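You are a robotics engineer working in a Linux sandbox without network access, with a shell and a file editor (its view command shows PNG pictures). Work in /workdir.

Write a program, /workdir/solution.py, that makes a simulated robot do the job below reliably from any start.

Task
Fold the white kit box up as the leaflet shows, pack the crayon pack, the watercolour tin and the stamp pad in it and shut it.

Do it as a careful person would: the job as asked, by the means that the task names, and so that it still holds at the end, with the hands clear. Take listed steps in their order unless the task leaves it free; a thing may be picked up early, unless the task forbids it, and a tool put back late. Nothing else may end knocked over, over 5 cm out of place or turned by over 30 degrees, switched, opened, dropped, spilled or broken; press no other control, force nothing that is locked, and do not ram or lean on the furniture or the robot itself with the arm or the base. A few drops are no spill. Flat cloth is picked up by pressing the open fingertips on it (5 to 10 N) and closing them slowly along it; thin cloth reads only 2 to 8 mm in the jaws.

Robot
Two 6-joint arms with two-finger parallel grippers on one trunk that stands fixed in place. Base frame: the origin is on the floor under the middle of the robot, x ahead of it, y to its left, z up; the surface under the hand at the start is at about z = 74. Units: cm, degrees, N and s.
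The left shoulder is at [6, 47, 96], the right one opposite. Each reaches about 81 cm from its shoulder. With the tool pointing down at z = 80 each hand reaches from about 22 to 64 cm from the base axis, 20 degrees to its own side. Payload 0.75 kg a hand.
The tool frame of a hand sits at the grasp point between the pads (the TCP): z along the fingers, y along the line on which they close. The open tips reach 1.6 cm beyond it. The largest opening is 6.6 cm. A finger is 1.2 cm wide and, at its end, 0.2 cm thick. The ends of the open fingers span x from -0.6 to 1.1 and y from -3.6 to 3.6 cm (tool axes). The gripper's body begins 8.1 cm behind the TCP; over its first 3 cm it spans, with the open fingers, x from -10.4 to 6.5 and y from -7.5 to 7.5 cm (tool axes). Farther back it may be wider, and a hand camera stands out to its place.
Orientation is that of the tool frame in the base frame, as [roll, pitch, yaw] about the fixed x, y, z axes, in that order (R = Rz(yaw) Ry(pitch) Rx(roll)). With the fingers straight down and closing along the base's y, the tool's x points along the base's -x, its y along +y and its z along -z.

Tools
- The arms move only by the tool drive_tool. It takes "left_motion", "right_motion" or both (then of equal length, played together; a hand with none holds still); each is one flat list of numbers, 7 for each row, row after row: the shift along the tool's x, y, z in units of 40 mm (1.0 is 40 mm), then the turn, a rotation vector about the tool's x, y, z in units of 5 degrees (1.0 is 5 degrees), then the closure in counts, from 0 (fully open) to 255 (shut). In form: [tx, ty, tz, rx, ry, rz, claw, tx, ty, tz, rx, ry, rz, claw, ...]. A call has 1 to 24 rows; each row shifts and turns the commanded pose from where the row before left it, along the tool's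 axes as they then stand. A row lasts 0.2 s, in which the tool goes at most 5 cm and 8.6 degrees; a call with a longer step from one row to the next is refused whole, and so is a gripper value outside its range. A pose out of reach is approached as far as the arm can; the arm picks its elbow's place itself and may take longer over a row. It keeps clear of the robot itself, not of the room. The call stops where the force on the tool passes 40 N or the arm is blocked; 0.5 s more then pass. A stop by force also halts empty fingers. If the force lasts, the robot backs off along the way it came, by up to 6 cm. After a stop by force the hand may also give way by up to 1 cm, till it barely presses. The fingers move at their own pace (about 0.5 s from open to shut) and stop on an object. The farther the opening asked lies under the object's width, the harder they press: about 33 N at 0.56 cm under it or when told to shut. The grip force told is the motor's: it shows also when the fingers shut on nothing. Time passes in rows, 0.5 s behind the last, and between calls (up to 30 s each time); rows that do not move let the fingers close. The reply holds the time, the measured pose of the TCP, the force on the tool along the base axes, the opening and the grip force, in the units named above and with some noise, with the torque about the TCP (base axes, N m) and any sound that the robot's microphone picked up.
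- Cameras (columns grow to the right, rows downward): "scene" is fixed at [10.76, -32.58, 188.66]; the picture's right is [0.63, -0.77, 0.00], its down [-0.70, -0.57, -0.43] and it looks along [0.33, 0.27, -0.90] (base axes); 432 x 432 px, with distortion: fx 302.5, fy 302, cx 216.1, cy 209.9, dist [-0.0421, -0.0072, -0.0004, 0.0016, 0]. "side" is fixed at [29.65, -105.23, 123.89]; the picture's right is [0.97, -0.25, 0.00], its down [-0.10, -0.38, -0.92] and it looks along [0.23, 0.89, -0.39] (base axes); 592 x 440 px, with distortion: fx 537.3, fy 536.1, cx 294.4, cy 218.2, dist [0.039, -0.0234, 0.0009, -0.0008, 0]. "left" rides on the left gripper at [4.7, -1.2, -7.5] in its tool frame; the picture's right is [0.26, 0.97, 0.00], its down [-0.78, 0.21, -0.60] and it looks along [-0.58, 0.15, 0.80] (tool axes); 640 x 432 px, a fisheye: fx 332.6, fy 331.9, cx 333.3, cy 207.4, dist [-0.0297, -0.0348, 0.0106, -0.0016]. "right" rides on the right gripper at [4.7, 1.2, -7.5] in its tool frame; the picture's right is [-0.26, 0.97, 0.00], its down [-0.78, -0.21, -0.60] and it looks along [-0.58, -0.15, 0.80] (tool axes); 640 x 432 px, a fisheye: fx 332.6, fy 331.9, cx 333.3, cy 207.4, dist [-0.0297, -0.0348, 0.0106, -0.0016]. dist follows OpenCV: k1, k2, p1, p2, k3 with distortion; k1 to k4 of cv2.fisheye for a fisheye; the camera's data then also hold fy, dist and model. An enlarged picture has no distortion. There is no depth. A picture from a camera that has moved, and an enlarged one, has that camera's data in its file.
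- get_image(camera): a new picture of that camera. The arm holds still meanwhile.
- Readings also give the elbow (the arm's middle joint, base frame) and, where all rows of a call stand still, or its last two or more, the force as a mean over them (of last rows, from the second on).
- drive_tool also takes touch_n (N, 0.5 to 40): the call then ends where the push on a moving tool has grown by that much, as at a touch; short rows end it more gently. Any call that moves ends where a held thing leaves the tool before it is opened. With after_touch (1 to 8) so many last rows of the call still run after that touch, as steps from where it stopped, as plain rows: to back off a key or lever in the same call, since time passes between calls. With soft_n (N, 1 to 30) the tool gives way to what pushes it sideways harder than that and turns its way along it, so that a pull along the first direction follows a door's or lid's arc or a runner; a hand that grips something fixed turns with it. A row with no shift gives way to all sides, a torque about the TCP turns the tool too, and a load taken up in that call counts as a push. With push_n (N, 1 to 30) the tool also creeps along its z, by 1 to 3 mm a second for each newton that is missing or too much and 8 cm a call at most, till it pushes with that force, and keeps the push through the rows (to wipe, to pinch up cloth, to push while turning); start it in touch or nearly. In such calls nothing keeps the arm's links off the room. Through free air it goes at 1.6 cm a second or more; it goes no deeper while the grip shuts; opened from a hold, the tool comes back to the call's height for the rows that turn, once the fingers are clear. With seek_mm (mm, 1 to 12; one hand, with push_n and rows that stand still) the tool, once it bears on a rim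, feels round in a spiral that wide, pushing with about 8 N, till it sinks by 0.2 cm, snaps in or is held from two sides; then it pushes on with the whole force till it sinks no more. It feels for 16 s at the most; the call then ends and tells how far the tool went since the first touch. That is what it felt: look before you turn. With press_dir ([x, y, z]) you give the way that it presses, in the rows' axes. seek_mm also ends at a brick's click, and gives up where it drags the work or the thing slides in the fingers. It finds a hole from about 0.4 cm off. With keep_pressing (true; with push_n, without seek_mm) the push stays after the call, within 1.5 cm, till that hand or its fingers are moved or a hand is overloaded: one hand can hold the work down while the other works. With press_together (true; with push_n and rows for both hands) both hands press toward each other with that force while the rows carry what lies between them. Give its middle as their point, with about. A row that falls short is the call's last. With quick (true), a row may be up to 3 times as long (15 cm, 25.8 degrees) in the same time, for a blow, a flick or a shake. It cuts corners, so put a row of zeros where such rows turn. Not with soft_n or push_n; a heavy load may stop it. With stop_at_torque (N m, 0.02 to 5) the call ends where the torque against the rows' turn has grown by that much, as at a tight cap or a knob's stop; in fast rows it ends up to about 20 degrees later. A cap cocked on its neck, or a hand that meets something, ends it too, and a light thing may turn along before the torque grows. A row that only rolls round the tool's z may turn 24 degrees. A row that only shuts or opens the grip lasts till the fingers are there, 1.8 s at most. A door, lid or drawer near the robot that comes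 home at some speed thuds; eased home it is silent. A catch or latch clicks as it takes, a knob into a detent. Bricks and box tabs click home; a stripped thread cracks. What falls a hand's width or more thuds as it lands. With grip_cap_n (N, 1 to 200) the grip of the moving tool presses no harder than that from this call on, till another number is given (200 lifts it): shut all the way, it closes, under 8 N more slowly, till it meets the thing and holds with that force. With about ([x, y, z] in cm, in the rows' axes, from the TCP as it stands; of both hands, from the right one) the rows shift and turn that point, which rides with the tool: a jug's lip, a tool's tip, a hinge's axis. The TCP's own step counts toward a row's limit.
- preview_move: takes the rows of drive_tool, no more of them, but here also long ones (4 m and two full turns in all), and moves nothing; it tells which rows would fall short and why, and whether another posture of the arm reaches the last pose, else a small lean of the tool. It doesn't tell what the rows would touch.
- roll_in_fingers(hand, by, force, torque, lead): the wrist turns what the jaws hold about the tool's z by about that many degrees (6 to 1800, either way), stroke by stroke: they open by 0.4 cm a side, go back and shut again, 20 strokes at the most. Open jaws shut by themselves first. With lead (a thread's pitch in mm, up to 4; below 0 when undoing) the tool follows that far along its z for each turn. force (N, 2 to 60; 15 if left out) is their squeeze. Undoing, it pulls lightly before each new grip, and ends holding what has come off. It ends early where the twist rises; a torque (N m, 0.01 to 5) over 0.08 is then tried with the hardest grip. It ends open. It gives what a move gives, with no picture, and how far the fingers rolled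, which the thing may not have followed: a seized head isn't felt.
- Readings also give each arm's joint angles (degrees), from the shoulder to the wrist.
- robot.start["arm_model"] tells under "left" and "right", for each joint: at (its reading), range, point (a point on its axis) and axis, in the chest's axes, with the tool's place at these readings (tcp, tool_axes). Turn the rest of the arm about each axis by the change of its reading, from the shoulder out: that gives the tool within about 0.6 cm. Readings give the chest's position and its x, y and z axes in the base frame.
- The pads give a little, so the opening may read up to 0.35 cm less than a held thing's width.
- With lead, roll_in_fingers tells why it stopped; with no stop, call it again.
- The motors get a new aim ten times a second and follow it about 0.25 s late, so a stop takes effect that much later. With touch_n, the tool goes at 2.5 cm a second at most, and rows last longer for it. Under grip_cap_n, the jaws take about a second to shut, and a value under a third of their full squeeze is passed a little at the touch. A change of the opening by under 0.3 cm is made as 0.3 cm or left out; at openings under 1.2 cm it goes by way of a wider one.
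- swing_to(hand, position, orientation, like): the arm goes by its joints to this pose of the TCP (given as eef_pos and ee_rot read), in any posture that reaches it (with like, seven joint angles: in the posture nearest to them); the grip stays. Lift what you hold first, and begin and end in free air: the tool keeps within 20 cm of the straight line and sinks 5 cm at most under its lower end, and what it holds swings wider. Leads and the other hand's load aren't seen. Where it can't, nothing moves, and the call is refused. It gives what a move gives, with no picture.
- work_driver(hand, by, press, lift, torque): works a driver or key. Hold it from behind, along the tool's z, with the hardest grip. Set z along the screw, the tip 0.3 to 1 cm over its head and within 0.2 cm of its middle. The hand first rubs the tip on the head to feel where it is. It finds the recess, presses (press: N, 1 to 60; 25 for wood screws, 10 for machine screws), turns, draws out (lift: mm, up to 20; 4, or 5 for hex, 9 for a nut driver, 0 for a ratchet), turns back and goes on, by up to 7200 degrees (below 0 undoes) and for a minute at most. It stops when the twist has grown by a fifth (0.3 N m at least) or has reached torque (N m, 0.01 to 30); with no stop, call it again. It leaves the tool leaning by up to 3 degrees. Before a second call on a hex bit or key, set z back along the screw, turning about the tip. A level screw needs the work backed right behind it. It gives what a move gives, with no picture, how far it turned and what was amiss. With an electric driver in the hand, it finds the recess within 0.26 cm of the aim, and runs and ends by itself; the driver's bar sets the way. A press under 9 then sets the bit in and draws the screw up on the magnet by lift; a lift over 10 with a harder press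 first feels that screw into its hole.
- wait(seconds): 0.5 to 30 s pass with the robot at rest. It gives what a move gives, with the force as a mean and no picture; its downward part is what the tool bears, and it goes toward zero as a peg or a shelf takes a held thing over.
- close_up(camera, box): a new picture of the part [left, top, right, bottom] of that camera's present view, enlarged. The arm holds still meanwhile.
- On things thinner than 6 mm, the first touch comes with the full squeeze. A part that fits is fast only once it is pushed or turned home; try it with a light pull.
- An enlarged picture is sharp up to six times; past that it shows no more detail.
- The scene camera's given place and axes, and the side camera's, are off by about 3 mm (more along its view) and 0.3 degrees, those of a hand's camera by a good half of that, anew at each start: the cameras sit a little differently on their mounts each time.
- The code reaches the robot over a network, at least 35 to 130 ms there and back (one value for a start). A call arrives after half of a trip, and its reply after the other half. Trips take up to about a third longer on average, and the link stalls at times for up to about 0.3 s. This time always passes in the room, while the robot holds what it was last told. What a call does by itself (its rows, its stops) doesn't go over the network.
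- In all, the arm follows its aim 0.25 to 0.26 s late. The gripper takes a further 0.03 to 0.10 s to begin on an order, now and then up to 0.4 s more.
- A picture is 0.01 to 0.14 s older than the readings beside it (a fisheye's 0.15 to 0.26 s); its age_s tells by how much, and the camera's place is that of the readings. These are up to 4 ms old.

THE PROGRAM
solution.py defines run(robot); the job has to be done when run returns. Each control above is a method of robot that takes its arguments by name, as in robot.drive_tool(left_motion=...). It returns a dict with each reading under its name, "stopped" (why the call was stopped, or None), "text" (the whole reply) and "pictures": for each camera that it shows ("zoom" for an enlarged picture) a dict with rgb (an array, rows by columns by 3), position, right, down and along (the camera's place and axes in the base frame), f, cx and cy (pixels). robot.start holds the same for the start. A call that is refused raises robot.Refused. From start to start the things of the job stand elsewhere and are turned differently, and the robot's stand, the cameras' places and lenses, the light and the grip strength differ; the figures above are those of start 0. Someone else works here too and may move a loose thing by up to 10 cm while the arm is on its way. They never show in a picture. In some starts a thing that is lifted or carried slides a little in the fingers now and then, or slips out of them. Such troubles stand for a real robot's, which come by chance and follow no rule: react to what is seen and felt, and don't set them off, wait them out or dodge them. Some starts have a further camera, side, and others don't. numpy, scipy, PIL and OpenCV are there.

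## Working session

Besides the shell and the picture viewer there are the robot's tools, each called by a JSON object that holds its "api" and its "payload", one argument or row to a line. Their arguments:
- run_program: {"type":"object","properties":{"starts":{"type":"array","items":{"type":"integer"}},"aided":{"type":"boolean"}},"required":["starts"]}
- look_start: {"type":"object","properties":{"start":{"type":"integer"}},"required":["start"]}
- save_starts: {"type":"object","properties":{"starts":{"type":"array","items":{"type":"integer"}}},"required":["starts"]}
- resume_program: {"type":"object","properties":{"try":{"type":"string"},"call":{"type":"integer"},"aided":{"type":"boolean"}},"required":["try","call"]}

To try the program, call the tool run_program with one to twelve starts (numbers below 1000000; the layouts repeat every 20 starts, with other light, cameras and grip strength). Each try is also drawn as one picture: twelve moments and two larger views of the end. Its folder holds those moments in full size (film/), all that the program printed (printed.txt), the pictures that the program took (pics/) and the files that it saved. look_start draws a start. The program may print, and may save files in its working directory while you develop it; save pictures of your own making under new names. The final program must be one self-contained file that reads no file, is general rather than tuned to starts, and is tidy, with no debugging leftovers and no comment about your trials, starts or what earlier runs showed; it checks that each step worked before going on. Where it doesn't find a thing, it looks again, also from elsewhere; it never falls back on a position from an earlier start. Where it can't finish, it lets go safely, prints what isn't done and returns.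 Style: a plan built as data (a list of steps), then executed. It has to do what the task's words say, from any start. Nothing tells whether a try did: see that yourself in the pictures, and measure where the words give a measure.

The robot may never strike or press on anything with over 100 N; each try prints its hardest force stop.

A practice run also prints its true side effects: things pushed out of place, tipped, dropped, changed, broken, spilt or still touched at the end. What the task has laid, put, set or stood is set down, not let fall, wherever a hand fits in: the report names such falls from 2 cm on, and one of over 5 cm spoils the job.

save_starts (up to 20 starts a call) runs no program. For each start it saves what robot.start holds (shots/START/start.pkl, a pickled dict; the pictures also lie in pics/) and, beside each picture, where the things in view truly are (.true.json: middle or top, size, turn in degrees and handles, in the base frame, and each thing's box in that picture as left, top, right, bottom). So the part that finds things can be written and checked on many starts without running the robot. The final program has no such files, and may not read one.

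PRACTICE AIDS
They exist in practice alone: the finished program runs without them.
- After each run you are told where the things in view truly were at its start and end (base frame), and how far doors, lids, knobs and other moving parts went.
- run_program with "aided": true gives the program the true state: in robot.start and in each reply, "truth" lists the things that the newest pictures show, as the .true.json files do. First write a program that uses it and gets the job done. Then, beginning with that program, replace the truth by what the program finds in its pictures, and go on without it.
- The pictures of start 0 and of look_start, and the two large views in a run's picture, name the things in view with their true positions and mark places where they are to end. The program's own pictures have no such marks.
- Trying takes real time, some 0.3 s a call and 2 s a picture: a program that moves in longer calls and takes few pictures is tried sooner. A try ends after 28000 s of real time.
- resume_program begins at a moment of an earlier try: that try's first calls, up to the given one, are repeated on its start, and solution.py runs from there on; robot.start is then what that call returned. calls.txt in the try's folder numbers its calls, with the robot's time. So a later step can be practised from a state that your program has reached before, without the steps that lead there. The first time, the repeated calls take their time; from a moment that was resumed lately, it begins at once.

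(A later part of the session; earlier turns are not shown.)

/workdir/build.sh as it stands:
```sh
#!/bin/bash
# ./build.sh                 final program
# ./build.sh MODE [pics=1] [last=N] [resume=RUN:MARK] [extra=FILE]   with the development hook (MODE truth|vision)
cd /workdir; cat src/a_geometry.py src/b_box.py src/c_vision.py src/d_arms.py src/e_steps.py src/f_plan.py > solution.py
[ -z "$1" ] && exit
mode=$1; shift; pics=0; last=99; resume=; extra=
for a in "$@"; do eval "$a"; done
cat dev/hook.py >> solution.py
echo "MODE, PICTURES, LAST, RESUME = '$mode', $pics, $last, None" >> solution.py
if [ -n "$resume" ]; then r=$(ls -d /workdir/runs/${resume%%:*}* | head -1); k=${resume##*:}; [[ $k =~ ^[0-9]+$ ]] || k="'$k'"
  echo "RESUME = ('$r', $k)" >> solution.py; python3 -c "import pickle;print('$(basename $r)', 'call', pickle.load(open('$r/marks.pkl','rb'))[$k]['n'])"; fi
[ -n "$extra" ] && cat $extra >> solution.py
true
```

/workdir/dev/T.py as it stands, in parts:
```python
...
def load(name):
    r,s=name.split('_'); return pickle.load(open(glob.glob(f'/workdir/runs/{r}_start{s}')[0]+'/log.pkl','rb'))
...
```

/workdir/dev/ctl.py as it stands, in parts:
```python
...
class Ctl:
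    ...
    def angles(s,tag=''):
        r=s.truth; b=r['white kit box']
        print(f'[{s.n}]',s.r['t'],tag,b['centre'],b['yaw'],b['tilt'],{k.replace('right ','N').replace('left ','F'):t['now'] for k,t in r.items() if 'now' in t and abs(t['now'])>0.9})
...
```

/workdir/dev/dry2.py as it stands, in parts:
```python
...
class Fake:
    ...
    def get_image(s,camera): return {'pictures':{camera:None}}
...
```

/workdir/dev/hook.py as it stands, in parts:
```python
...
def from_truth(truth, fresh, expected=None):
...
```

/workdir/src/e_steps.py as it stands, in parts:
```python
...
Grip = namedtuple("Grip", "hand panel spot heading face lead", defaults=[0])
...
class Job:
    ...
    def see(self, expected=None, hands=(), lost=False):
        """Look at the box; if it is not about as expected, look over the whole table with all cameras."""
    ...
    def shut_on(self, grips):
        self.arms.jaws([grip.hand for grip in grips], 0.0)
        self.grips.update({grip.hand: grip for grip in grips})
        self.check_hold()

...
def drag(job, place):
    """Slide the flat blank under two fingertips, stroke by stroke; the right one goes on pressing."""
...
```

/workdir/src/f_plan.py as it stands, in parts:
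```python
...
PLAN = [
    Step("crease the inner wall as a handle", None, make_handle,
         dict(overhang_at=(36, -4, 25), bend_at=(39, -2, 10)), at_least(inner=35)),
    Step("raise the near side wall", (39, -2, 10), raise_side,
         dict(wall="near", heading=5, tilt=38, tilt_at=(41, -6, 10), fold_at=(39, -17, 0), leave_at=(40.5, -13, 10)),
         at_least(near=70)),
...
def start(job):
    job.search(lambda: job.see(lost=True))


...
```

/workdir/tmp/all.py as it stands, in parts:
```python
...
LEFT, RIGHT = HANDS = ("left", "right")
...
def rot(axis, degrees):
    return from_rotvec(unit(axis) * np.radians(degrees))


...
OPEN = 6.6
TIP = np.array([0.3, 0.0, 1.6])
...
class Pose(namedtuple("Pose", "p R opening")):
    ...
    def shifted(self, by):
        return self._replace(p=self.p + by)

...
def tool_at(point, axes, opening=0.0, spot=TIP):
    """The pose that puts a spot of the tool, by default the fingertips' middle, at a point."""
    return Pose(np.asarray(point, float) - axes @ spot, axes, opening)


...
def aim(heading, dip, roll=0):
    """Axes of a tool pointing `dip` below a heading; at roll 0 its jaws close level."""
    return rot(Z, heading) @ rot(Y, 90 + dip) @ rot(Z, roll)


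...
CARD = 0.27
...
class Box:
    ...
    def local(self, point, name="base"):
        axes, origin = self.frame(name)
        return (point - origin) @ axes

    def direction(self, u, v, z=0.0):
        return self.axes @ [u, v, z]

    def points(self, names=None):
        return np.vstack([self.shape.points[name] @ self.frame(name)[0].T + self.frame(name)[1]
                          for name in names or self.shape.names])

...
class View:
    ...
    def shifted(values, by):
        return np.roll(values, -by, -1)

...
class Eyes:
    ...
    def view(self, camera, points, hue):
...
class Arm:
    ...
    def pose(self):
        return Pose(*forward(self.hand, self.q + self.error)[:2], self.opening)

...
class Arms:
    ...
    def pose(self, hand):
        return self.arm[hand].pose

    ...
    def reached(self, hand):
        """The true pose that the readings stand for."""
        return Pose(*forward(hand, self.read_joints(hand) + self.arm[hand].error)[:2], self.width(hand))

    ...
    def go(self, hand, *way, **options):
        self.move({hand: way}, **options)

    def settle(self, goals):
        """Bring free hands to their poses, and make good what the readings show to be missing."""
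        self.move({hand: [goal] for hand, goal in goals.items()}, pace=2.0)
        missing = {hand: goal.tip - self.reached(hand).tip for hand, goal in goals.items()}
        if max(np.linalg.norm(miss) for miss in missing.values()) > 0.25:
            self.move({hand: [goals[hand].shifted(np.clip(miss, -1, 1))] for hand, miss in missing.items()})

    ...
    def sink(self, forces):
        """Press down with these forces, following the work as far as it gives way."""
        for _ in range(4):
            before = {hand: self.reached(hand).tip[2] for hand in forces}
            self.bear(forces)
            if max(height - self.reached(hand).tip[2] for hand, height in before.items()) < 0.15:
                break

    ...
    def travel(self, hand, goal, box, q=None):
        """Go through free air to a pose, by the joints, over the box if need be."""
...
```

{"api": "run_program", "payload": {
  "starts": [33,13,1,10,3,7],
  "aided": true
}}

```text
start 33: the program ran to its end; ended at 214 s after 218 calls; force stops 0; side effects: none; picture: runs/096_start33/film.png
truly, at the start (base frame, cm): white kit box middle [39.9, -0.3, 74.1], turned -152.0 degrees; crayon pack middle [37.3, 30.4, 75.4], turned -79.0 degrees; white kit box inside top [40.0, -0.5, 74.3], turned -152.0 degrees; watercolour tin middle [46.4, 31.6, 75.4], turned -84.0 degrees; stamp pad middle [55.5, 32.9, 75.5], turned -78.0 degrees; white kit box right side middle [29.2, -5.9, 74.1], turned to 0.0 degrees (shut 90.0, open 0.0); goods board middle [46.4, 31.6, 74.3], turned -82.0 degrees; white kit box right front ear middle [24.2, 3.6, 74.1], turned to -0.0 degrees (shut 90.0, open 0.0); white kit box inner wall middle [32.1, 14.5, 74.1], turned to -0.0 degrees (shut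 90.0, open 0.0); white kit box right back ear middle [34.3, -15.4, 74.1], turned to 0.0 degrees (shut 90.0, open 0.0); white kit box front wall middle [34.8, 9.3, 74.1], turned to -0.0 degrees (shut 90.0, open 0.0); white kit box wall top middle [33.4, 11.9, 74.1], turned to -0.0 degrees (shut 90.0, open 0.0); white kit box back wall middle [45.0, -9.9, 74.1], turned to -0.0 degrees (shut 90.0, open 0.0); white kit box left front ear middle [45.5, 14.8, 74.1], turned to -0.0 degrees (shut 90.0, open 0.0); white kit box right lid wing middle [40.2, -24.4, 74.1], turned to 0.0 degrees (shut 90.0, open 0.0); white kit box left side middle [50.6, 5.3, 74.1], turned to 0.0 degrees (shut 90.0, open 0.0)
truly, at the end (base frame, cm): white kit box middle [37.6, -7.4, 74.2], turned -152.0 degrees; crayon pack middle [37.3, 30.4, 75.4], turned -79.0 degrees; white kit box inside top [37.7, -7.6, 74.3], turned -152.0 degrees; watercolour tin middle [46.4, 31.6, 75.4], turned -84.0 degrees; stamp pad middle [55.5, 32.9, 75.5], turned -78.0 degrees; goods board middle [46.4, 31.6, 74.3], turned -82.0 degrees; white kit box right lid wing middle [37.9, -31.6, 74.2], turned to 0.2 degrees (shut 90.0, open 0.0); white kit box right back ear middle [32.0, -22.6, 74.2], turned to 1.1 degrees (shut 90.0, open 0.0); white kit box inner wall middle [29.7, 7.4, 74.2], turned to 0.6 degrees (shut 90.0, open 0.0); white kit box wall top middle [31.1, 4.8, 74.2], turned to 0.7 degrees (shut 90.0, open 0.0); white kit box left front ear middle [43.2, 7.7, 74.2], turned to -0.0 degrees (shut 90.0, open 0.0); white kit box lid middle [47.5, -26.1, 74.1], turned to 0.3 degrees (shut 90.0, open 0.0); white kit box right side middle [26.9, -13.1, 74.2], turned to -0.0 degrees (shut 90.0, open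 0.0); white kit box front wall middle [32.5, 2.1, 74.2], turned to -0.4 degrees (shut 90.0, open 0.0); white kit box lid flap middle [52.1, -34.8, 74.2], turned to 0.2 degrees (shut 90.0, open 0.0); white kit box back wall middle [42.6, -17.0, 74.2], turned to -0.3 degrees (shut 90.0, open 0.0)
truly, parts that move: white kit box right side turns from 90 (shut) to 0 (open) degrees: 0 at the start, 0 to 0 on the way, -0 at the end; white kit box right front ear turns from 90 (shut) to 0 (open) degrees: -0 at the start, -0.3 to -0 on the way, -0 at the end; white kit box inner wall turns from 90 (shut) to 0 (open) degrees: -0 at the start, -0 to 4.9 on the way, 0.6 at the end; white kit box right back ear turns from 90 (shut) to 0 (open) degrees: 0 at the start, 0 to 2.8 on the way, 1.1 at the end; white kit box front wall turns from 90 (shut) to 0 (open) degrees: -0 at the start, -0.4 to 4.4 on the way, -0.4 at the end; white kit box wall top turns from 90 (shut) to 0 (open) degrees: -0 at the start, -0.3 to 4.9 on the way, 0.7 at the end; white kit box back wall turns from 90 (shut) to 0 (open) degrees: -0 at the start, -0.3 to 3.2 on the way, -0.3 at the end; white kit box left front ear turns from 90 (shut) to 0 (open) degrees: -0 at the start, -0.2 to 0.1 on the way, -0 at the end

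start 13: the program ran to its end; ended at 233 s after 234 calls; force stops 0; side effects: none; picture: runs/096_start13/film.png
truly, at the start (base frame, cm): white kit box middle [39.9, -0.3, 74.1], turned -152.0 degrees; crayon pack middle [37.3, 30.4, 75.4], turned -79.0 degrees; white kit box inside top [40.0, -0.5, 74.3], turned -152.0 degrees; watercolour tin middle [46.4, 31.6, 75.4], turned -84.0 degrees; stamp pad middle [55.5, 32.9, 75.5], turned -78.0 degrees; white kit box right side middle [29.2, -5.9, 74.1], turned to 0.0 degrees (shut 90.0, open 0.0); white kit box back wall middle [45.0, -9.9, 74.1], turned to -0.0 degrees (shut 90.0, open 0.0); white kit box front wall middle [34.8, 9.3, 74.1], turned to -0.0 degrees (shut 90.0, open 0.0); white kit box right back ear middle [34.3, -15.4, 74.1], turned to 0.0 degrees (shut 90.0, open 0.0); white kit box right front ear middle [24.2, 3.6, 74.1], turned to -0.0 degrees (shut 90.0, open 0.0); white kit box wall top middle [33.4, 11.9, 74.1], turned to -0.0 degrees (shut 90.0, open 0.0); white kit box left side middle [50.6, 5.3, 74.1], turned to 0.0 degrees (shut 90.0, open 0.0); white kit box inner wall middle [32.1, 14.5, 74.1], turned to -0.0 degrees (shut 90.0, open 0.0); white kit box left back ear middle [55.6, -4.2, 74.1], turned to 0.0 degrees (shut 90.0, open 0.0); white kit box left front ear middle [45.5, 14.8, 74.1], turned to -0.0 degrees (shut 90.0, open 0.0); white kit box lid middle [49.8, -19.0, 74.1], turned to -0.0 degrees (shut 90.0, open 0.0)
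truly, at the end (base frame, cm): white kit box middle [39.9, -2.1, 74.2], turned -172.0 degrees; crayon pack middle [37.3, 30.4, 75.4], turned -79.0 degrees; white kit box inside top [39.9, -2.3, 74.3], turned -172.0 degrees; watercolour tin middle [46.4, 31.6, 75.4], turned -84.0 degrees; stamp pad middle [55.5, 32.9, 75.5], turned -78.0 degrees; white kit box inner wall middle [37.7, 13.2, 76.4], turned to 57.1 degrees (shut 90.0, open 0.0); white kit box wall top middle [37.9, 11.6, 74.2], turned to 1.4 degrees (shut 90.0, open 0.0); white kit box front wall middle [38.4, 8.6, 74.1], turned to -0.0 degrees (shut 90.0, open 0.0); white kit box right front ear middle [26.4, 6.8, 74.2], turned to 0.0 degrees (shut 90.0, open 0.0); white kit box left front ear middle [50.3, 10.2, 74.2], turned to 0.1 degrees (shut 90.0, open 0.0); goods board middle [46.4, 31.6, 74.3], turned -82.0 degrees; white kit box right side middle [27.9, -3.8, 74.2], turned to 1.3 degrees (shut 90.0, open 0.0); white kit box left side middle [51.8, -0.4, 74.2], turned to 0.1 degrees (shut 90.0, open 0.0); white kit box right lid wing middle [32.0, -24.9, 74.2], turned to 1.2 degrees (shut 90.0, open 0.0); white kit box lid flap middle [44.2, -32.8, 74.2], turned to 0.1 degrees (shut 90.0, open 0.0); white kit box back wall middle [41.4, -12.8, 74.1], turned to 0.0 degrees (shut 90.0, open 0.0)
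truly, parts that move: white kit box right side turns from 90 (shut) to 0 (open) degrees: 0 at the start, 0 to 2.3 on the way, 1.3 at the end; white kit box back wall turns from 90 (shut) to 0 (open) degrees: -0 at the start, -0.1 to 2.8 on the way, 0 at the end; white kit box front wall turns from 90 (shut) to 0 (open) degrees: -0 at the start, -0.3 to 10.6 on the way, -0 at the end; white kit box right back ear turns from 90 (shut) to 0 (open) degrees: 0 at the start, 0 to 3 on the way, 1.2 at the end; white kit box right front ear turns from 90 (shut) to 0 (open) degrees: -0 at the start, -0.2 to -0 on the way, 0 at the end; white kit box wall top turns from 90 (shut) to 0 (open) degrees: -0 at the start, -0.4 to 14 on the way, 1.4 at the end; white kit box left side turns from 90 (shut) to 0 (open) degrees: 0 at the start, 0 to 0.1 on the way, 0.1 at the end; white kit box inner wall turns from 90 (shut) to 0 (open) degrees: -0 at the start, -0 to 102.1 on the way, 57.1 at the end

start 1: the program ran to its end; ended at 84 s after 89 calls; force stops 0; side effects: none; picture: runs/096_start1/film.png
truly, at the start (base frame, cm): white kit box middle [45.2, -5.1, 74.1], turned 179.0 degrees; crayon pack middle [36.2, 35.4, 75.4], turned -98.0 degrees; white kit box inside top [45.2, -5.3, 74.3], turned 179.0 degrees; watercolour tin middle [45.2, 33.6, 75.4], turned -103.0 degrees; stamp pad middle [54.2, 31.8, 75.5], turned -97.0 degrees; goods board middle [45.2, 33.6, 74.3], turned -101.0 degrees; white kit box right side middle [33.2, -4.9, 74.1], turned to 0.0 degrees (shut 90.0, open 0.0); white kit box right front ear middle [33.4, 5.8, 74.1], turned to -0.0 degrees (shut 90.0, open 0.0); white kit box right back ear middle [33.0, -15.7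, 74.1], turned to 0.0 degrees (shut 90.0, open 0.0); white kit box front wall middle [45.4, 5.7, 74.1], turned to -0.0 degrees (shut 90.0, open 0.0); white kit box wall top middle [45.5, 8.7, 74.1], turned to -0.0 degrees (shut 90.0, open 0.0); white kit box back wall middle [45.1, -16.0, 74.1], turned to -0.0 degrees (shut 90.0, open 0.0); white kit box inner wall middle [45.5, 11.6, 74.1], turned to -0.0 degrees (shut 90.0, open 0.0); white kit box right lid wing middle [33.9, -26.4, 74.1], turned to 0.0 degrees (shut 90.0, open 0.0); white kit box lid middle [44.9, -26.3, 74.1], turned to -0.0 degrees (shut 90.0, open 0.0); white kit box left side middle [57.3, -5.3, 74.1], turned to 0.0 degrees (shut 90.0, open 0.0)
truly, at the end (base frame, cm): white kit box middle [38.5, -2.0, 74.2], turned -172.0 degrees; crayon pack middle [36.2, 35.4, 75.4], turned -98.0 degrees; white kit box inside top [38.5, -2.2, 74.3], turned -172.0 degrees; watercolour tin middle [45.2, 33.6, 75.4], turned -103.0 degrees; stamp pad middle [54.2, 31.8, 75.5], turned -97.0 degrees; white kit box inner wall middle [36.2, 13.5, 76.4], turned to 52.1 degrees (shut 90.0, open 0.0); white kit box wall top middle [36.5, 11.7, 74.2], turned to 2.7 degrees (shut 90.0, open 0.0); white kit box front wall middle [36.9, 8.7, 74.2], turned to 0.4 degrees (shut 90.0, open 0.0); white kit box right front ear middle [25.0, 6.9, 74.2], turned to 0.1 degrees (shut 90.0, open 0.0); white kit box left front ear middle [48.9, 10.3, 74.2], turned to 0.2 degrees (shut 90.0, open 0.0); white kit box right side middle [26.5, -3.7, 74.2], turned to 1.3 degrees (shut 90.0, open 0.0); goods board middle [45.2, 33.6, 74.3], turned -101.0 degrees; white kit box left side middle [50.4, -0.3, 74.2], turned to 0.0 degrees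 (shut 90.0, open 0.0); white kit box right lid wing middle [30.6, -24.8, 74.2], turned to 1.1 degrees (shut 90.0, open 0.0); white kit box back wall middle [40.0, -12.7, 74.2], turned to -0.1 degrees (shut 90.0, open 0.0); white kit box lid flap middle [42.9, -32.7, 74.2], turned to 0.3 degrees (shut 90.0, open 0.0)
truly, parts that move: white kit box right side turns from 90 (shut) to 0 (open) degrees: 0 at the start, 0 to 1.4 on the way, 1.3 at the end; white kit box right front ear turns from 90 (shut) to 0 (open) degrees: -0 at the start, -4.6 to 0.1 on the way, 0.1 at the end; white kit box right back ear turns from 90 (shut) to 0 (open) degrees: 0 at the start, 0 to 4 on the way, 1.1 at the end; white kit box front wall turns from 90 (shut) to 0 (open) degrees: -0 at the start, -0 to 8.8 on the way, 0.4 at the end; white kit box wall top turns from 90 (shut) to 0 (open) degrees: -0 at the start, -0.2 to 13.7 on the way, 2.7 at the end; white kit box back wall turns from 90 (shut) to 0 (open) degrees: -0 at the start, -0.1 to 3.1 on the way, -0.1 at the end; white kit box inner wall turns from 90 (shut) to 0 (open) degrees: -0 at the start, -0 to 94.2 on the way, 52.1 at the end; white kit box right lid wing turns from 90 (shut) to 0 (open) degrees: 0 at the start, 0 to 1.1 on the way, 1.1 at the end

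start 10: the program ran to its end; ended at 86 s after 90 calls; force stops 0; side effects: none; picture: runs/096_start10/film.png
truly, at the start (base frame, cm): white kit box middle [44.8, -3.3, 74.1], turned 151.0 degrees; crayon pack middle [32.3, 32.9, 75.4], turned -85.0 degrees; white kit box inside top [44.8, -3.4, 74.3], turned 151.0 degrees; watercolour tin middle [41.5, 33.2, 75.4], turned -90.0 degrees; stamp pad middle [50.7, 33.6, 75.5], turned -84.0 degrees; white kit box right back ear middle [29.1, -6.8, 74.1], turned to 0.0 degrees (shut 90.0, open 0.0); white kit box right side middle [34.3, 2.6, 74.1], turned to 0.0 degrees (shut 90.0, open 0.0); white kit box right lid wing middle [24.8, -16.7, 74.1], turned to 0.0 degrees (shut 90.0, open 0.0); white kit box back wall middle [39.6, -12.8, 74.1], turned to -0.0 degrees (shut 90.0, open 0.0); white kit box right front ear middle [39.6, 12.0, 74.1], turned to -0.0 degrees (shut 90.0, open 0.0); goods board middle [41.5, 33.2, 74.3], turned -88.0 degrees; white kit box lid middle [34.5, -21.7, 74.1], turned to 0.0 degrees (shut 90.0, open 0.0); white kit box front wall middle [50.1, 6.2, 74.1], turned to -0.0 degrees (shut 90.0, open 0.0); white kit box wall top middle [51.6, 8.8, 74.1], turned to -0.0 degrees (shut 90.0, open 0.0); white kit box left back ear middle [50.1, -18.6, 74.1], turned to 0.0 degrees (shut 90.0, open 0.0); white kit box inner wall middle [53.0, 11.3, 74.1], turned to -0.0 degrees (shut 90.0, open 0.0)
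truly, at the end (base frame, cm): white kit box middle [39.3, -1.6, 74.2], turned -170.0 degrees; crayon pack middle [32.3, 32.9, 75.4], turned -85.0 degrees; white kit box inside top [39.4, -1.8, 74.3], turned -170.0 degrees; watercolour tin middle [41.5, 33.2, 75.4], turned -90.0 degrees; stamp pad middle [50.7, 33.6, 75.5], turned -84.0 degrees; white kit box inner wall middle [36.7, 13.7, 76.4], turned to 55.3 degrees (shut 90.0, open 0.0); white kit box wall top middle [37.0, 12.0, 74.2], turned to 2.6 degrees (shut 90.0, open 0.0); white kit box front wall middle [37.5, 9.1, 74.2], turned to 0.0 degrees (shut 90.0, open 0.0); white kit box right front ear middle [25.7, 7.0, 74.2], turned to 0.0 degrees (shut 90.0, open 0.0); white kit box left front ear middle [49.4, 11.0, 74.2], turned to 0.3 degrees (shut 90.0, open 0.0); goods board middle [41.5, 33.2, 74.3], turned -88.0 degrees; white kit box right side middle [27.4, -3.6, 74.2], turned to 1.3 degrees (shut 90.0, open 0.0); white kit box left side middle [51.2, 0.4, 74.2], turned to 0.0 degrees (shut 90.0, open 0.0); white kit box right lid wing middle [32.1, -24.6, 74.2], turned to 1.4 degrees (shut 90.0, open 0.0); white kit box back wall middle [41.2, -12.3, 74.2], turned to -0.1 degrees (shut 90.0, open 0.0); white kit box right back ear middle [29.3, -14.2, 74.3], turned to 1.3 degrees (shut 90.0, open 0.0)
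truly, parts that move: white kit box right back ear turns from 90 (shut) to 0 (open) degrees: 0 at the start, 0 to 5.3 on the way, 1.3 at the end; white kit box right side turns from 90 (shut) to 0 (open) degrees: 0 at the start, 0 to 1.3 on the way, 1.3 at the end; white kit box right lid wing turns from 90 (shut) to 0 (open) degrees: 0 at the start, 0 to 2.3 on the way, 1.4 at the end; white kit box back wall turns from 90 (shut) to 0 (open) degrees: -0 at the start, -0.1 to 3.1 on the way, -0.1 at the end; white kit box right front ear turns from 90 (shut) to 0 (open) degrees: -0 at the start, -0 to 0.1 on the way, 0 at the end; white kit box lid turns from 90 (shut) to 0 (open) degrees: 0 at the start, 0 to 5.6 on the way, 3.6 at the end; white kit box front wall turns from 90 (shut) to 0 (open) degrees: -0 at the start, -0 to 9.5 on the way, 0 at the end; white kit box wall top turns from 90 (shut) to 0 (open) degrees: -0 at the start, -0.1 to 13.1 on the way, 2.6 at the end

start 3: the program ran to its end; ended at 154 s after 156 calls; force stops 0; side effects: none; picture: runs/096_start3/film.png
truly, at the start (base frame, cm): white kit box middle [42.9, -4.2, 74.1], turned -157.0 degrees; crayon pack middle [36.9, 34.0, 75.4], turned -85.0 degrees; white kit box inside top [43.0, -4.3, 74.3], turned -157.0 degrees; watercolour tin middle [46.1, 34.2, 75.4], turned -90.0 degrees; stamp pad middle [55.3, 34.5, 75.5], turned -84.0 degrees; white kit box right front ear middle [27.7, 1.0, 74.1], turned to -0.0 degrees (shut 90.0, open 0.0); white kit box right side middle [31.8, -8.9, 74.1], turned to 0.0 degrees (shut 90.0, open 0.0); white kit box front wall middle [38.7, 5.8, 74.1], turned to -0.0 degrees (shut 90.0, open 0.0); white kit box wall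 top middle [37.6, 8.5, 74.1], turned to -0.0 degrees (shut 90.0, open 0.0); white kit box inner wall middle [36.4, 11.2, 74.1], turned to -0.0 degrees (shut 90.0, open 0.0); white kit box right back ear middle [36.0, -18.8, 74.1], turned to 0.0 degrees (shut 90.0, open 0.0); goods board middle [46.1, 34.2, 74.3], turned -88.0 degrees; white kit box back wall middle [47.1, -14.2, 74.1], turned to -0.0 degrees (shut 90.0, open 0.0); white kit box left front ear middle [49.9, 10.4, 74.1], turned to -0.0 degrees (shut 90.0, open 0.0); white kit box left side middle [54.1, 0.5, 74.1], turned to 0.0 degrees (shut 90.0, open 0.0); white kit box right lid wing middle [41.1, -28.2, 74.1], turned to 0.0 degrees (shut 90.0, open 0.0)
truly, at the end (base frame, cm): white kit box middle [39.5, -1.8, 74.2], turned -171.0 degrees; crayon pack middle [36.9, 34.0, 75.4], turned -85.0 degrees; white kit box inside top [39.5, -2.0, 74.3], turned -171.0 degrees; watercolour tin middle [46.1, 34.2, 75.4], turned -90.0 degrees; stamp pad middle [55.3, 34.5, 75.5], turned -84.0 degrees; white kit box inner wall middle [37.2, 13.5, 76.4], turned to 56.2 degrees (shut 90.0, open 0.0); white kit box wall top middle [37.5, 11.8, 74.2], turned to 2.2 degrees (shut 90.0, open 0.0); white kit box front wall middle [37.9, 8.9, 74.2], turned to -0.0 degrees (shut 90.0, open 0.0); white kit box right front ear middle [26.0, 7.0, 74.2], turned to 0.0 degrees (shut 90.0, open 0.0); white kit box left front ear middle [49.8, 10.6, 74.2], turned to 0.0 degrees (shut 90.0, open 0.0); white kit box right side middle [27.6, -3.6, 74.2], turned to 1.3 degrees (shut 90.0, open 0.0); goods board middle [46.1, 34.2, 74.3], turned -88.0 degrees; white kit box left side middle [51.5, 0.0, 74.2], turned to 0.1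 degrees (shut 90.0, open 0.0); white kit box right lid wing middle [31.8, -24.7, 74.2], turned to 1.4 degrees (shut 90.0, open 0.0); white kit box lid flap middle [44.1, -32.5, 74.2], turned to 0.1 degrees (shut 90.0, open 0.0); white kit box back wall middle [41.1, -12.5, 74.2], turned to 0.0 degrees (shut 90.0, open 0.0)
truly, parts that move: white kit box right front ear turns from 90 (shut) to 0 (open) degrees: -0 at the start, -0.1 to -0 on the way, 0 at the end; white kit box right side turns from 90 (shut) to 0 (open) degrees: 0 at the start, 0 to 2.2 on the way, 1.3 at the end; white kit box front wall turns from 90 (shut) to 0 (open) degrees: -0 at the start, -0.5 to 10.2 on the way, -0 at the end; white kit box wall top turns from 90 (shut) to 0 (open) degrees: -0 at the start, -0.2 to 13.4 on the way, 2.2 at the end; white kit box inner wall turns from 90 (shut) to 0 (open) degrees: -0 at the start, -0 to 101.1 on the way, 56.2 at the end; white kit box right back ear turns from 90 (shut) to 0 (open) degrees: 0 at the start, 0 to 3.2 on the way, 1.3 at the end; white kit box back wall turns from 90 (shut) to 0 (open) degrees: -0 at the start, -0.1 to 3 on the way, 0 at the end; white kit box left front ear turns from 90 (shut) to 0 (open) degrees: -0 at the start, -0.1 to -0 on the way, 0 at the end

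start 7: the program ran to its end; ended at 75 s after 74 calls; force stops 0; side effects: none; picture: runs/096_start7/film.png
truly, at the start (base frame, cm): white kit box middle [43.8, -3.2, 74.1], turned 164.0 degrees; crayon pack middle [42.0, 30.7, 75.4], turned -87.0 degrees; white kit box inside top [43.7, -3.4, 74.3], turned 164.0 degrees; watercolour tin middle [51.2, 30.8, 75.4], turned -92.0 degrees; stamp pad middle [60.4, 30.8, 75.5], turned -86.0 degrees; white kit box right side middle [32.2, 0.1, 74.1], turned to 0.0 degrees (shut 90.0, open 0.0); white kit box right back ear middle [29.2, -10.2, 74.1], turned to 0.0 degrees (shut 90.0, open 0.0); white kit box back wall middle [40.8, -13.6, 74.1], turned to -0.0 degrees (shut 90.0, open 0.0); white kit box right front ear middle [35.1, 10.5, 74.1], turned to -0.0 degrees (shut 90.0, open 0.0); white kit box front wall middle [46.7, 7.2, 74.1], turned to -0.0 degrees (shut 90.0, open 0.0); white kit box right lid wing middle [27.3, -20.8, 74.1], turned to 0.0 degrees (shut 90.0, open 0.0); white kit box lid middle [37.9, -23.5, 74.1], turned to -0.0 degrees (shut 90.0, open 0.0); white kit box wall top middle [47.6, 10.1, 74.1], turned to -0.0 degrees (shut 90.0, open 0.0); white kit box left side middle [55.4, -6.5, 74.1], turned to 0.0 degrees (shut 90.0, open 0.0); white kit box left back ear middle [52.4, -16.9, 74.1], turned to 0.0 degrees (shut 90.0, open 0.0); white kit box inner wall middle [48.4, 12.9, 74.1], turned to -0.0 degrees (shut 90.0, open 0.0)
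truly, at the end (base frame, cm): white kit box middle [39.3, -2.1, 74.2], turned -171.0 degrees; crayon pack middle [42.0, 30.7, 75.4], turned -87.0 degrees; white kit box inside top [39.3, -2.3, 74.3], turned -171.0 degrees; watercolour tin middle [51.2, 30.8, 75.4], turned -92.0 degrees; stamp pad middle [60.4, 30.8, 75.5], turned -86.0 degrees; white kit box inner wall middle [36.9, 13.2, 76.4], turned to 54.6 degrees (shut 90.0, open 0.0); white kit box wall top middle [37.1, 11.5, 74.2], turned to 2.9 degrees (shut 90.0, open 0.0); white kit box front wall middle [37.6, 8.6, 74.2], turned to -0.0 degrees (shut 90.0, open 0.0); white kit box right front ear middle [25.7, 6.6, 74.2], turned to 0.0 degrees (shut 90.0, open 0.0); white kit box left front ear middle [49.5, 10.4, 74.2], turned to 0.1 degrees (shut 90.0, open 0.0); white kit box right side middle [27.3, -4.0, 74.2], turned to 1.2 degrees (shut 90.0, open 0.0); goods board middle [51.2, 30.8, 74.3], turned -90.0 degrees; white kit box left side middle [51.2, -0.3, 74.2], turned to -0.0 degrees (shut 90.0, open 0.0); white kit box right lid wing middle [31.7, -25.0, 74.2], turned to 1.4 degrees (shut 90.0, open 0.0); white kit box back wall middle [40.9, -12.8, 74.2], turned to 0.0 degrees (shut 90.0, open 0.0); white kit box lid flap middle [44.0, -32.7, 74.2], turned to 0.0 degrees (shut 90.0, open 0.0)
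truly, parts that move: white kit box right side turns from 90 (shut) to 0 (open) degrees: 0 at the start, 0 to 1.7 on the way, 1.2 at the end; white kit box right back ear turns from 90 (shut) to 0 (open) degrees: 0 at the start, 0 to 4.9 on the way, 1.2 at the end; white kit box back wall turns from 90 (shut) to 0 (open) degrees: -0 at the start, -0.1 to 3.1 on the way, 0 at the end; white kit box right front ear turns from 90 (shut) to 0 (open) degrees: -0 at the start, -0 to -0 on the way, 0 at the end; white kit box front wall turns from 90 (shut) to 0 (open) degrees: -0 at the start, -0.3 to 9.7 on the way, -0 at the end; white kit box right lid wing turns from 90 (shut) to 0 (open) degrees: 0 at the start, 0 to 2 on the way, 1.4 at the end; white kit box lid turns from 90 (shut) to 0 (open) degrees: -0 at the start, -0 to 5.2 on the way, 3.6 at the end; white kit box wall top turns from 90 (shut) to 0 (open) degrees: -0 at the start, -0.2 to 13.5 on the way, 2.9 at the end
```

```bash
cd /workdir && for s in 33 13 1 10 3 7; do grep "make_handle\|TXT\|^crease\|END" runs/096_start$s/out.txt | cut -c1-230; echo; done
```

```text
[47] 41s make_handle: [36.8 -4.4 74.2] th 26 up [0. 0.]  | R [ -1.  -27.7   0.4] e[-0. -0.  0.] F[ 9 -2 -1] w0.0 ## off [-0.9  0.3 -0. ] 0d 
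[51] 44s make_handle: [36.8 -4.4 74.2] th 26 up [0. 0.]  | R [ -1.  -27.7   0.4] e[-0.1  0.   0. ] F[ 6 -2 -1] w0.0
crease the inner wall as a handle: the left hand does not hold the inner panel
[95] 89s make_handle: [36.8 -4.3 74.2] th 25 up [0. 0.]  | R [ -0.3 -27.9   0.4] e[-0.  -0.2  0. ] F[ 9 -2 -1] w0.0 ## off [-0.9  0.3 -0. ] 0d 
[99] 92s make_handle: [36.7 -4.3 74.2] th 25 up [-0.  0.]  | R [ -0.3 -27.9   0.4] e[-0.1 -0.2 -0. ] F[ 7 -2 -1] w0.0
crease the inner wall as a handle: the left hand does not hold the inner panel
[143] 138s make_handle: [36.8 -4.4 74.2] th 25 up [0. 0.]  | R [ -0.4 -27.9   0.4] e[-0.  -0.2 -0. ] F[ 7 -2  0] w0.0 ## off [-0.8  0.3 -0. ] 0d 
[147] 141s make_handle: [36.7 -4.3 74.2] th 25 up [-0.  0.]  | R [ -0.4 -27.9   0.4] e[-0.1 -0.1  0. ] F[ 6 -2 -1] w0.0
[158] 155s make_handle: [37.3 -7.2 75.8] th 28 up [0. 8.] front=4 top=4 inner=4 back=3 lid=4 FBE=3 | L [-6.7 19.1  1.4] e[ 0.2 -0.1  0.4] F[ 0 -2 -1] w0.29 ## off [-0.9  0.4 -0.3] 0d top+6
crease the inner wall as a handle: a way is beyond the left arm's joints
  [159] TXT left hand out of reach, approached as far as the arm can: row 3 (row 3: the arm would meet the robot's body; short by 0.5 cm and 1.0 degrees)
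  [160] TXT left hand out of reach, approached as far as the arm can: row 1 (row 1: the arm would meet the robot's body; short by 1.5 cm and 3.0 degrees)
[196] 188s make_handle: [36.8 -4.3 74.2] th 25 up [0. 0.]  | R [ -0.1 -28.    0.4] e[ 0.  -0.3  0. ] F[ 8 -3  0] w0.0 ## off [-0.9  0.4 -0. ] 0d top+10
[200] 191s make_handle: [36.8 -4.2 74.2] th 25 up [0. 0.]  | R [ -0.2 -28.    0.4] e[-0.  -0.2  0. ] F[ 7 -1 -1] w0.0 ## off [-0.9  0.4 -0. ] 0d top+10 inner-8
crease the inner wall as a handle: the left hand does not hold the inner panel
END [36.7 -7.  74.1] th 28 up [-0.  0.] top=10 inner=-8 real 391

[56] 46s make_handle: [36.6 -4.  74.2] th 26 up [-0.  0.] far=-2 | R [ -2.3 -27.3   0.4] e[-0.1  0.1 -0. ] F[ 8 -1 -2] w0.0
[60] 49s make_handle: [36.5 -3.9 74.2] th 26 up [0. 0.]  | R [ -2.3 -27.3   0.5] e[-0.1  0.2  0. ] F[ 7 -1 -1] w0.0
crease the inner wall as a handle: the left hand does not hold the inner panel
[105] 97s make_handle: [36.6 -3.9 74.2] th 25 up [0. 0.]  | R [ -0.7 -27.5   0.5] e[-0.1 -0.3  0. ] F[ 8 -2 -1] w0.0
[109] 100s make_handle: [36.6 -3.9 74.2] th 25 up [0. 0.]  | R [ -0.8 -27.6   0.5] e[-0.2 -0.3  0. ] F[ 7 -1 -1] w0.0
[120] 114s make_handle: [37.4 -7.1 75.6] th 27 up [3. 5.] front=6 top=6 inner=6 back=3 lid=2 | L [-6.8 19.3  2.2] e[ 0.3 -0.2  0.2] F[ 0 -3 -1] w0.31
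crease the inner wall as a handle: a way is beyond the left arm's joints
  [121] TXT left hand out of reach, approached as far as the arm can: row 4 (row 4: the arm would meet the robot's body; short by 0.7 cm and 2.0 degrees)
[157] 148s make_handle: [36.6 -4.1 74.2] th 25 up [0. 0.]  | R [ -0.3 -27.8   0.5] e[ 0.1 -0.3  0. ] F[ 9 -3  0] w0.0 ## off [-0.6 -0.  -0. ] 0d top+10
[161] 152s make_handle: [36.5 -4.  74.2] th 25 up [0. 0.]  | R [ -0.4 -27.8   0.5] e[ 0.  -0.2  0. ] F[ 6 -1 -2] w0.0 ## off [-0.7 -0.  -0. ] 0d top+10
[173] 167s make_handle: [37.4 -7.1 75.3] th 28 up [1. 5.] front=6 top=6 inner=6 back=3 lid=3 | L [-6.9 19.4  2.3] e[ 0.1 -0.   0.3] F[ 0 -3 -1] w0.29
crease the inner wall as a handle: a way is beyond the left arm's joints
  [174] TXT left hand out of reach, approached as far as the arm can: row 4 (row 4: the arm would meet the robot's body; short by 0.7 cm and 1.0 degrees)
[210] 202s make_handle: [36.7 -4.  74.2] th 25 up [0. 0.]  | R [ -0.7 -27.6   0.4] e[ 0.2 -0.3  0. ] F[ 9 -2  0] w0.0 ## off [-0.7 -0.  -0. ] 0d top+10 inner-9
[214] 205s make_handle: [36.7 -4.  74.2] th 25 up [0. 0.]  | R [ -0.7 -27.6   0.4] e[ 0.1 -0.3  0. ] F[ 7 -1 -1] w0.0 ## off [-0.7  0.  -0. ] 0d top+10 inner-9
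[225] 219s make_handle: [36.2 -6.6 75.7] th 22 up [6. 2.] front=11 top=14 inner=14 near=2 | L [-7.1 17.5  4. ] e[ 0.4 -0.2  0.3] F[ 0 -3 -1] w0.22
END [39.2 -2.  74.1] th 8 up [ 0. -0.] top=4 inner=53 NW=2 real 456

[65] 54s make_handle: [35.7 -3.7 74.2] th 25 up [0. 0.]  | R [  0.5 -27.8   0.6] e[ 0.1 -0.1  0. ] F[ 6  0 11] w0.0
[69] 57s make_handle: [35.7 -3.7 74.2] th 25 up [-0.  0.]  | R [  0.5 -27.8   0.6] e[ 0.1 -0.1  0. ] F[6 0 9] w0.0
[80] 72s make_handle: [34.8 -4.6 76.4] th 24 up [4. 7.] front=9 top=10 inner=11 back=3 NBE=4 FBE=2 FW=-3 | L [-7.1 15.9  2.2] e[ 0.3 -0.3  0.5] F[ 0 -2  0] w0.41
END [38.7 -2.2 74.1] th 8 up [0. 0.] top=4 inner=49 real 185

[66] 57s make_handle: [36.4 -3.7 74.2] th 25 up [-0.  0.]  | R [ -2.4 -21.    0.1] e[-0.1  0.1 -0. ] F[-4  2 15] w0.0
[70] 60s make_handle: [36.4 -3.7 74.2] th 25 up [-0.  0.]  | R [ -2.4 -21.    0. ] e[-0.1  0.1 -0. ] F[-3  2 15] w0.0
[81] 74s make_handle: [35.6 -4.7 76.7] th 22 up [6. 6.] front=10 top=11 inner=14 back=3 lid=2 NBE=5 NW=2 | L [-7.3 15.8  2.5] e[ 0.5 -0.3  0.8] F[ 1 -2  0] w0.19
END [39.1 -1.9 74.1] th 9 up [ 0. -0.] top=4 inner=52 near=2 NW=2 real 190

[35] 31s make_handle: [36.6 -3.5 74.2] th 25 up [0. 0.]  | R [ -2.4 -27.3   0.1] e[-0.1  0.1  0. ] F[ 8 -1 -2] w0.0
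[39] 34s make_handle: [36.6 -3.5 74.2] th 25 up [0. 0.]  | R [ -2.4 -27.3   0.1] e[-0.2  0.1  0. ] F[ 7  0 -1] w0.0
crease the inner wall as a handle: the left hand does not hold the inner panel
[83] 78s make_handle: [36.6 -3.7 74.2] th 26 up [0. 0.]  | R [ -0.6 -26.9   0.1] e[-0.1 -0.1  0. ] F[ 8 -3 -1] w0.0
[87] 81s make_handle: [36.6 -3.7 74.2] th 26 up [0. 0.]  | R [ -0.7 -26.8   0. ] e[-0.1 -0.   0. ] F[ 6 -1 -2] w0.0
crease the inner wall as a handle: the left hand does not hold the inner panel
[132] 125s make_handle: [36.7 -3.7 74.2] th 25 up [0. 0.]  | R [ -0.6 -27.1   0.1] e[-0.  -0.2  0.1] F[ 8 -2  0] w0.0
[136] 128s make_handle: [36.6 -3.7 74.2] th 25 up [0. 0.]  | R [ -0.5 -27.1   0.1] e[-0.1 -0.1  0.1] F[ 7 -2  0] w0.0
[147] 142s make_handle: [36.7 -5.8 76.1] th 24 up [7. 2.] front=10 top=13 inner=14 NW=2 | L [-7.2 17.4  3.8] e[ 0.4 -0.3  0.5] F[ 0 -4 -2] w0.24
END [38.8 -2.1 74.1] th 9 up [ 0. -0.] top=4 inner=53 near=3 real 297

[50] 45s make_handle: [36.6 -3.7 74.2] th 24 up [0. 0.]  | R [ -2.4 -21.2   0.2] e[-0.3  0.2 -0. ] F[-10   2  15] w0.0
[54] 48s make_handle: [36.6 -3.7 74.2] th 24 up [-0.  0.]  | R [ -2.4 -21.2   0.3] e[-0.3  0.2 -0. ] F[-9  1 15] w0.0
[65] 63s make_handle: [36.  -4.4 76.5] th 22 up [6. 6.] front=10 top=12 inner=12 back=3 lid=3 NBE=5 FBE=2 | L [-7.4 15.7  2.2] e[ 0.3 -0.2  0.6] F[ 1 -2  1] w0.23
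END [38.9 -2.3 74.1] th 9 up [-0.  0.] top=4 inner=52 NW=2 real 170
```

```bash
cd /workdir && cat > tmp/edge.py <<'E'
import pickle,numpy as np,cv2
tiles=[]
for s in range(20):
    d=pickle.load(open(f'shots/{s}/start.pkl','rb')); p=d['pictures']['scene']
    xs=np.arange(14,34,0.1); ys=np.arange(-30,30,0.1)
    P=np.stack([*np.meshgrid(xs,ys,indexing='ij'),np.full((len(xs),len(ys)),74.)],-1)
    L=(P-p['position'])@np.column_stack([p['right'],p['down'],p['along']])
    K=np.array([[p['f'],0,p['cx']],[0,p.get('fy',p['f']),p['cy']],[0,0,1]])
    q=cv2.projectPoints(L.reshape(-1,3),np.zeros(3),np.zeros(3),K,np.array(p.get('dist',[0]*5),float))[0].reshape(len(xs),len(ys),2).astype(np.float32)
    im=cv2.remap(p['rgb'],q,None,cv2.INTER_CUBIC)[::-1,::-1].copy()
    im=np.clip(im*1.4,0,255).astype(np.uint8)
    for x in (22,24,26):
        r=int((34-x)*10)
        for c in range(0,600,50): cv2.line(im,(c,r),(c+6,r),(255,0,0),1)
    cv2.putText(im,str(s),(5,190),0,0.7,(255,255,0),2); tiles.append(im[40:200])
im=np.vstack([np.hstack(tiles[i:i+3]+[tiles[0]*0]*(3-len(tiles[i:i+3]))) for i in range(0,20,3)])
cv2.imwrite('tmp/edges.png',im[...,::-1])
E
python3 tmp/edge.py
```

```text
(no output)
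```

View /workdir/tmp/edges.png

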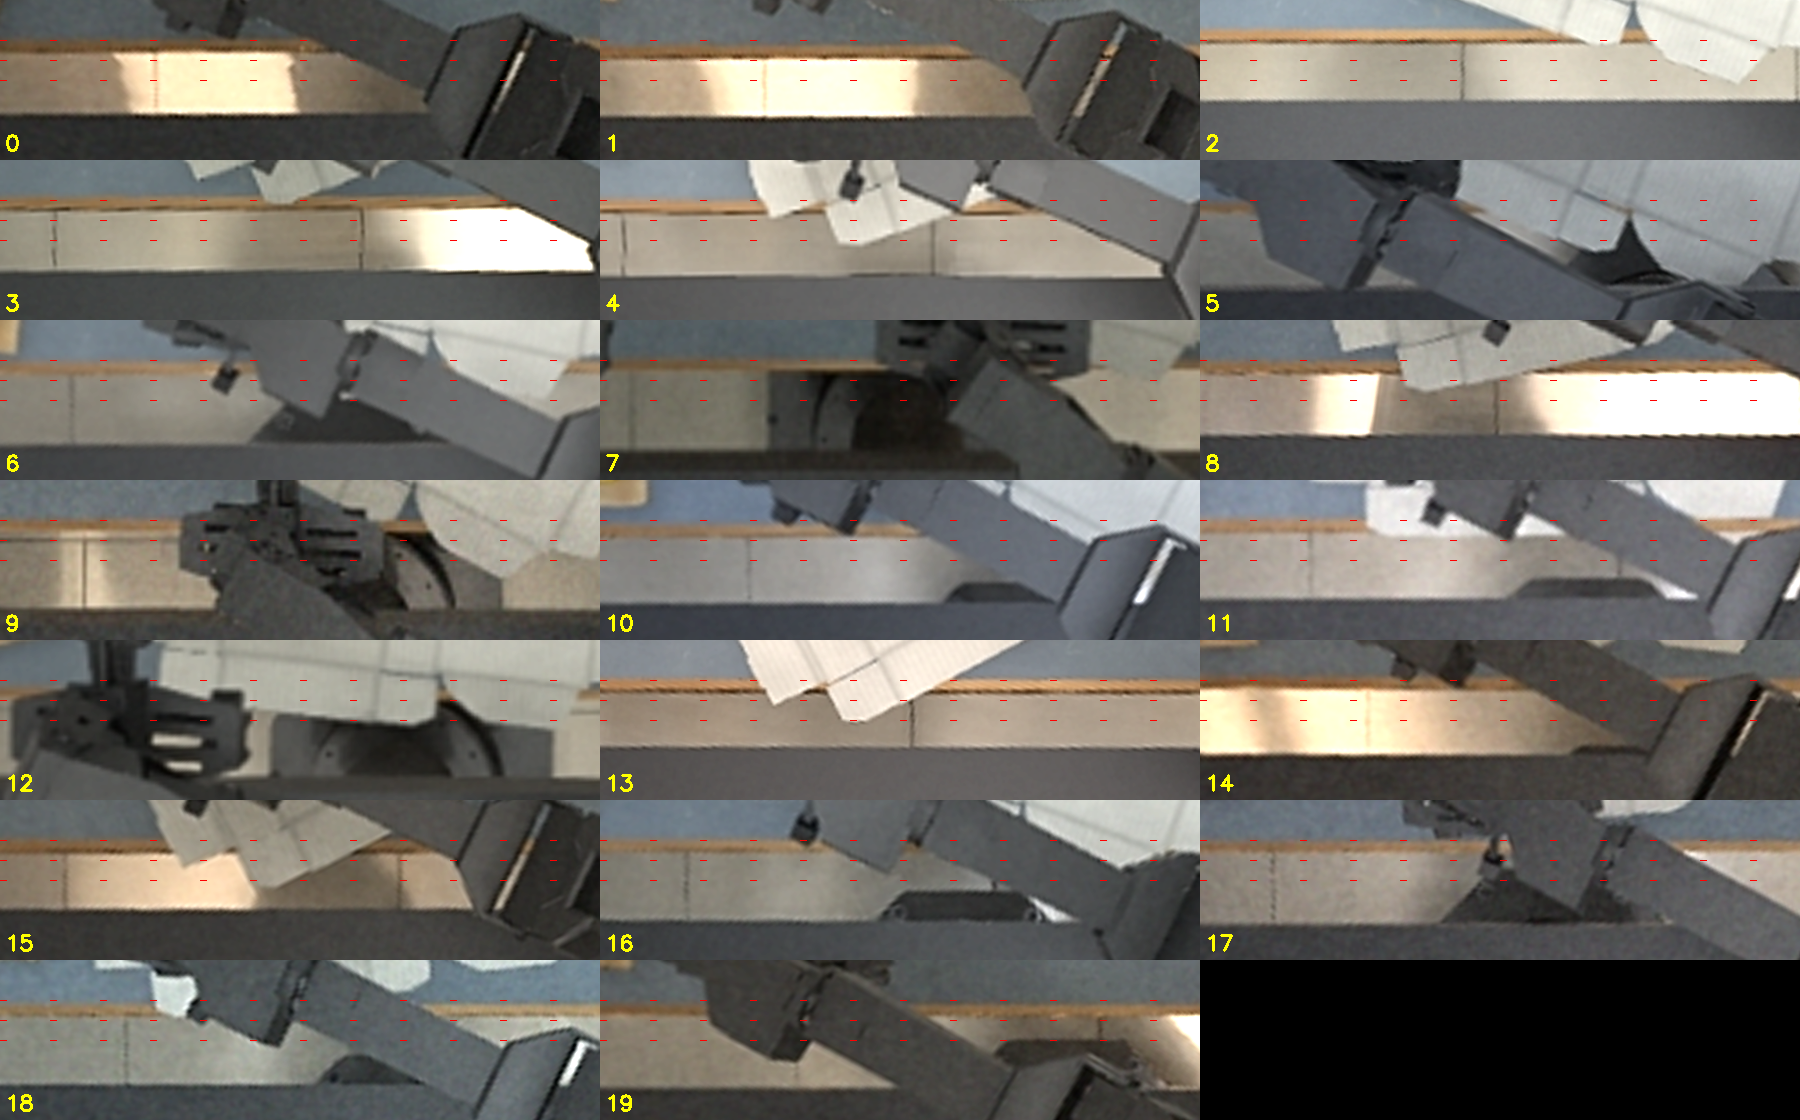

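```bash
cd /workdir && cat > tmp/scoopdbg.py <<'E'

def peek(job, tag):
    arms = job.arms; spy = arms.robot; spy.fresh = []
    job.eyes.view('scene', job.box.points(), None); spy.get_image(camera='left')
    t = from_truth(spy.truth, spy.fresh, job.box) or job.box; spy.shots = []
    r = arms.reached(LEFT); low = r.p + r.R @ (TIP + Y * r.opening / 2)
    print(f'  ~{spy.n} {tag}', np.round(t.middle, 1), f'th {t.heading:.0f}', ' '.join(f'{t.angles[k]:.0f}' for k in ('front', 'top', 'inner')), 'low', np.round(low, 1), 'in box', np.round(job.box.local(low), 1),
          'e', np.round(r.tip - arms.pose(LEFT).tip, 1), 'FL', np.round(arms.readings['left_force']), 'FR', np.round(arms.readings['right_force']), 'R', np.round(arms.reached(RIGHT).tip, 1), flush=True)


def make_handle(job, overhang_at, bend_at):
    arms = job.arms
    drag(job, overhang_at)
    if HOLD: arms.sink({RIGHT: HOLD})
    box = job.see(hands=[LEFT])
    axes, lower_tip = aim(*AIM), TIP + Y * OPEN / 2

    def outside(box):
        return tool_at(box(-7.2, 19.1, -CARD / 2) + Y * 1.5, axes, OPEN, lower_tip)

    arms.travel(LEFT, outside(box).shifted([1, 1, 6]), box)
    box = job.see(hands=[LEFT])
    arms.settle({LEFT: outside(box).shifted(Z * 1.5)}); peek(job, 'above')
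    for by in PATH:
        arms.go(LEFT, outside(box).shifted(by), pace=0.7); peek(job, str(by))
    start = arms.pose(LEFT).p + axes @ lower_tip
    for f in np.linspace(0, 1, 7)[1:]:
        arms.go(LEFT, tool_at(start + Z * 4 * f ** 0.7 - box.direction(0, f), rot(box.direction(1, 0), -20 * f) @ axes, OPEN * (1 - f), TIP + Y * OPEN * (1 - f) / 2))
        if round(f * 6) % 2 == 0: peek(job, f'f{f:.1f}')
    job.shut_on([Grip(LEFT, "inner", (-7.7, 15.8), -90, -1)]); peek(job, 'shut')
    raise SystemError


PLAN[0] = PLAN[0]._replace(action=make_handle)
HOLD, AIM, PATH = 0, (-116, 57, -127), ([0, 0, -1.3], [0, -1.5, -1.3], [0, -3, -1.3], [0, -4.2, 1])
E
./build.sh vision pics=1 last=1 extra=tmp/scoopdbg.py
```

```text
(no output)
```

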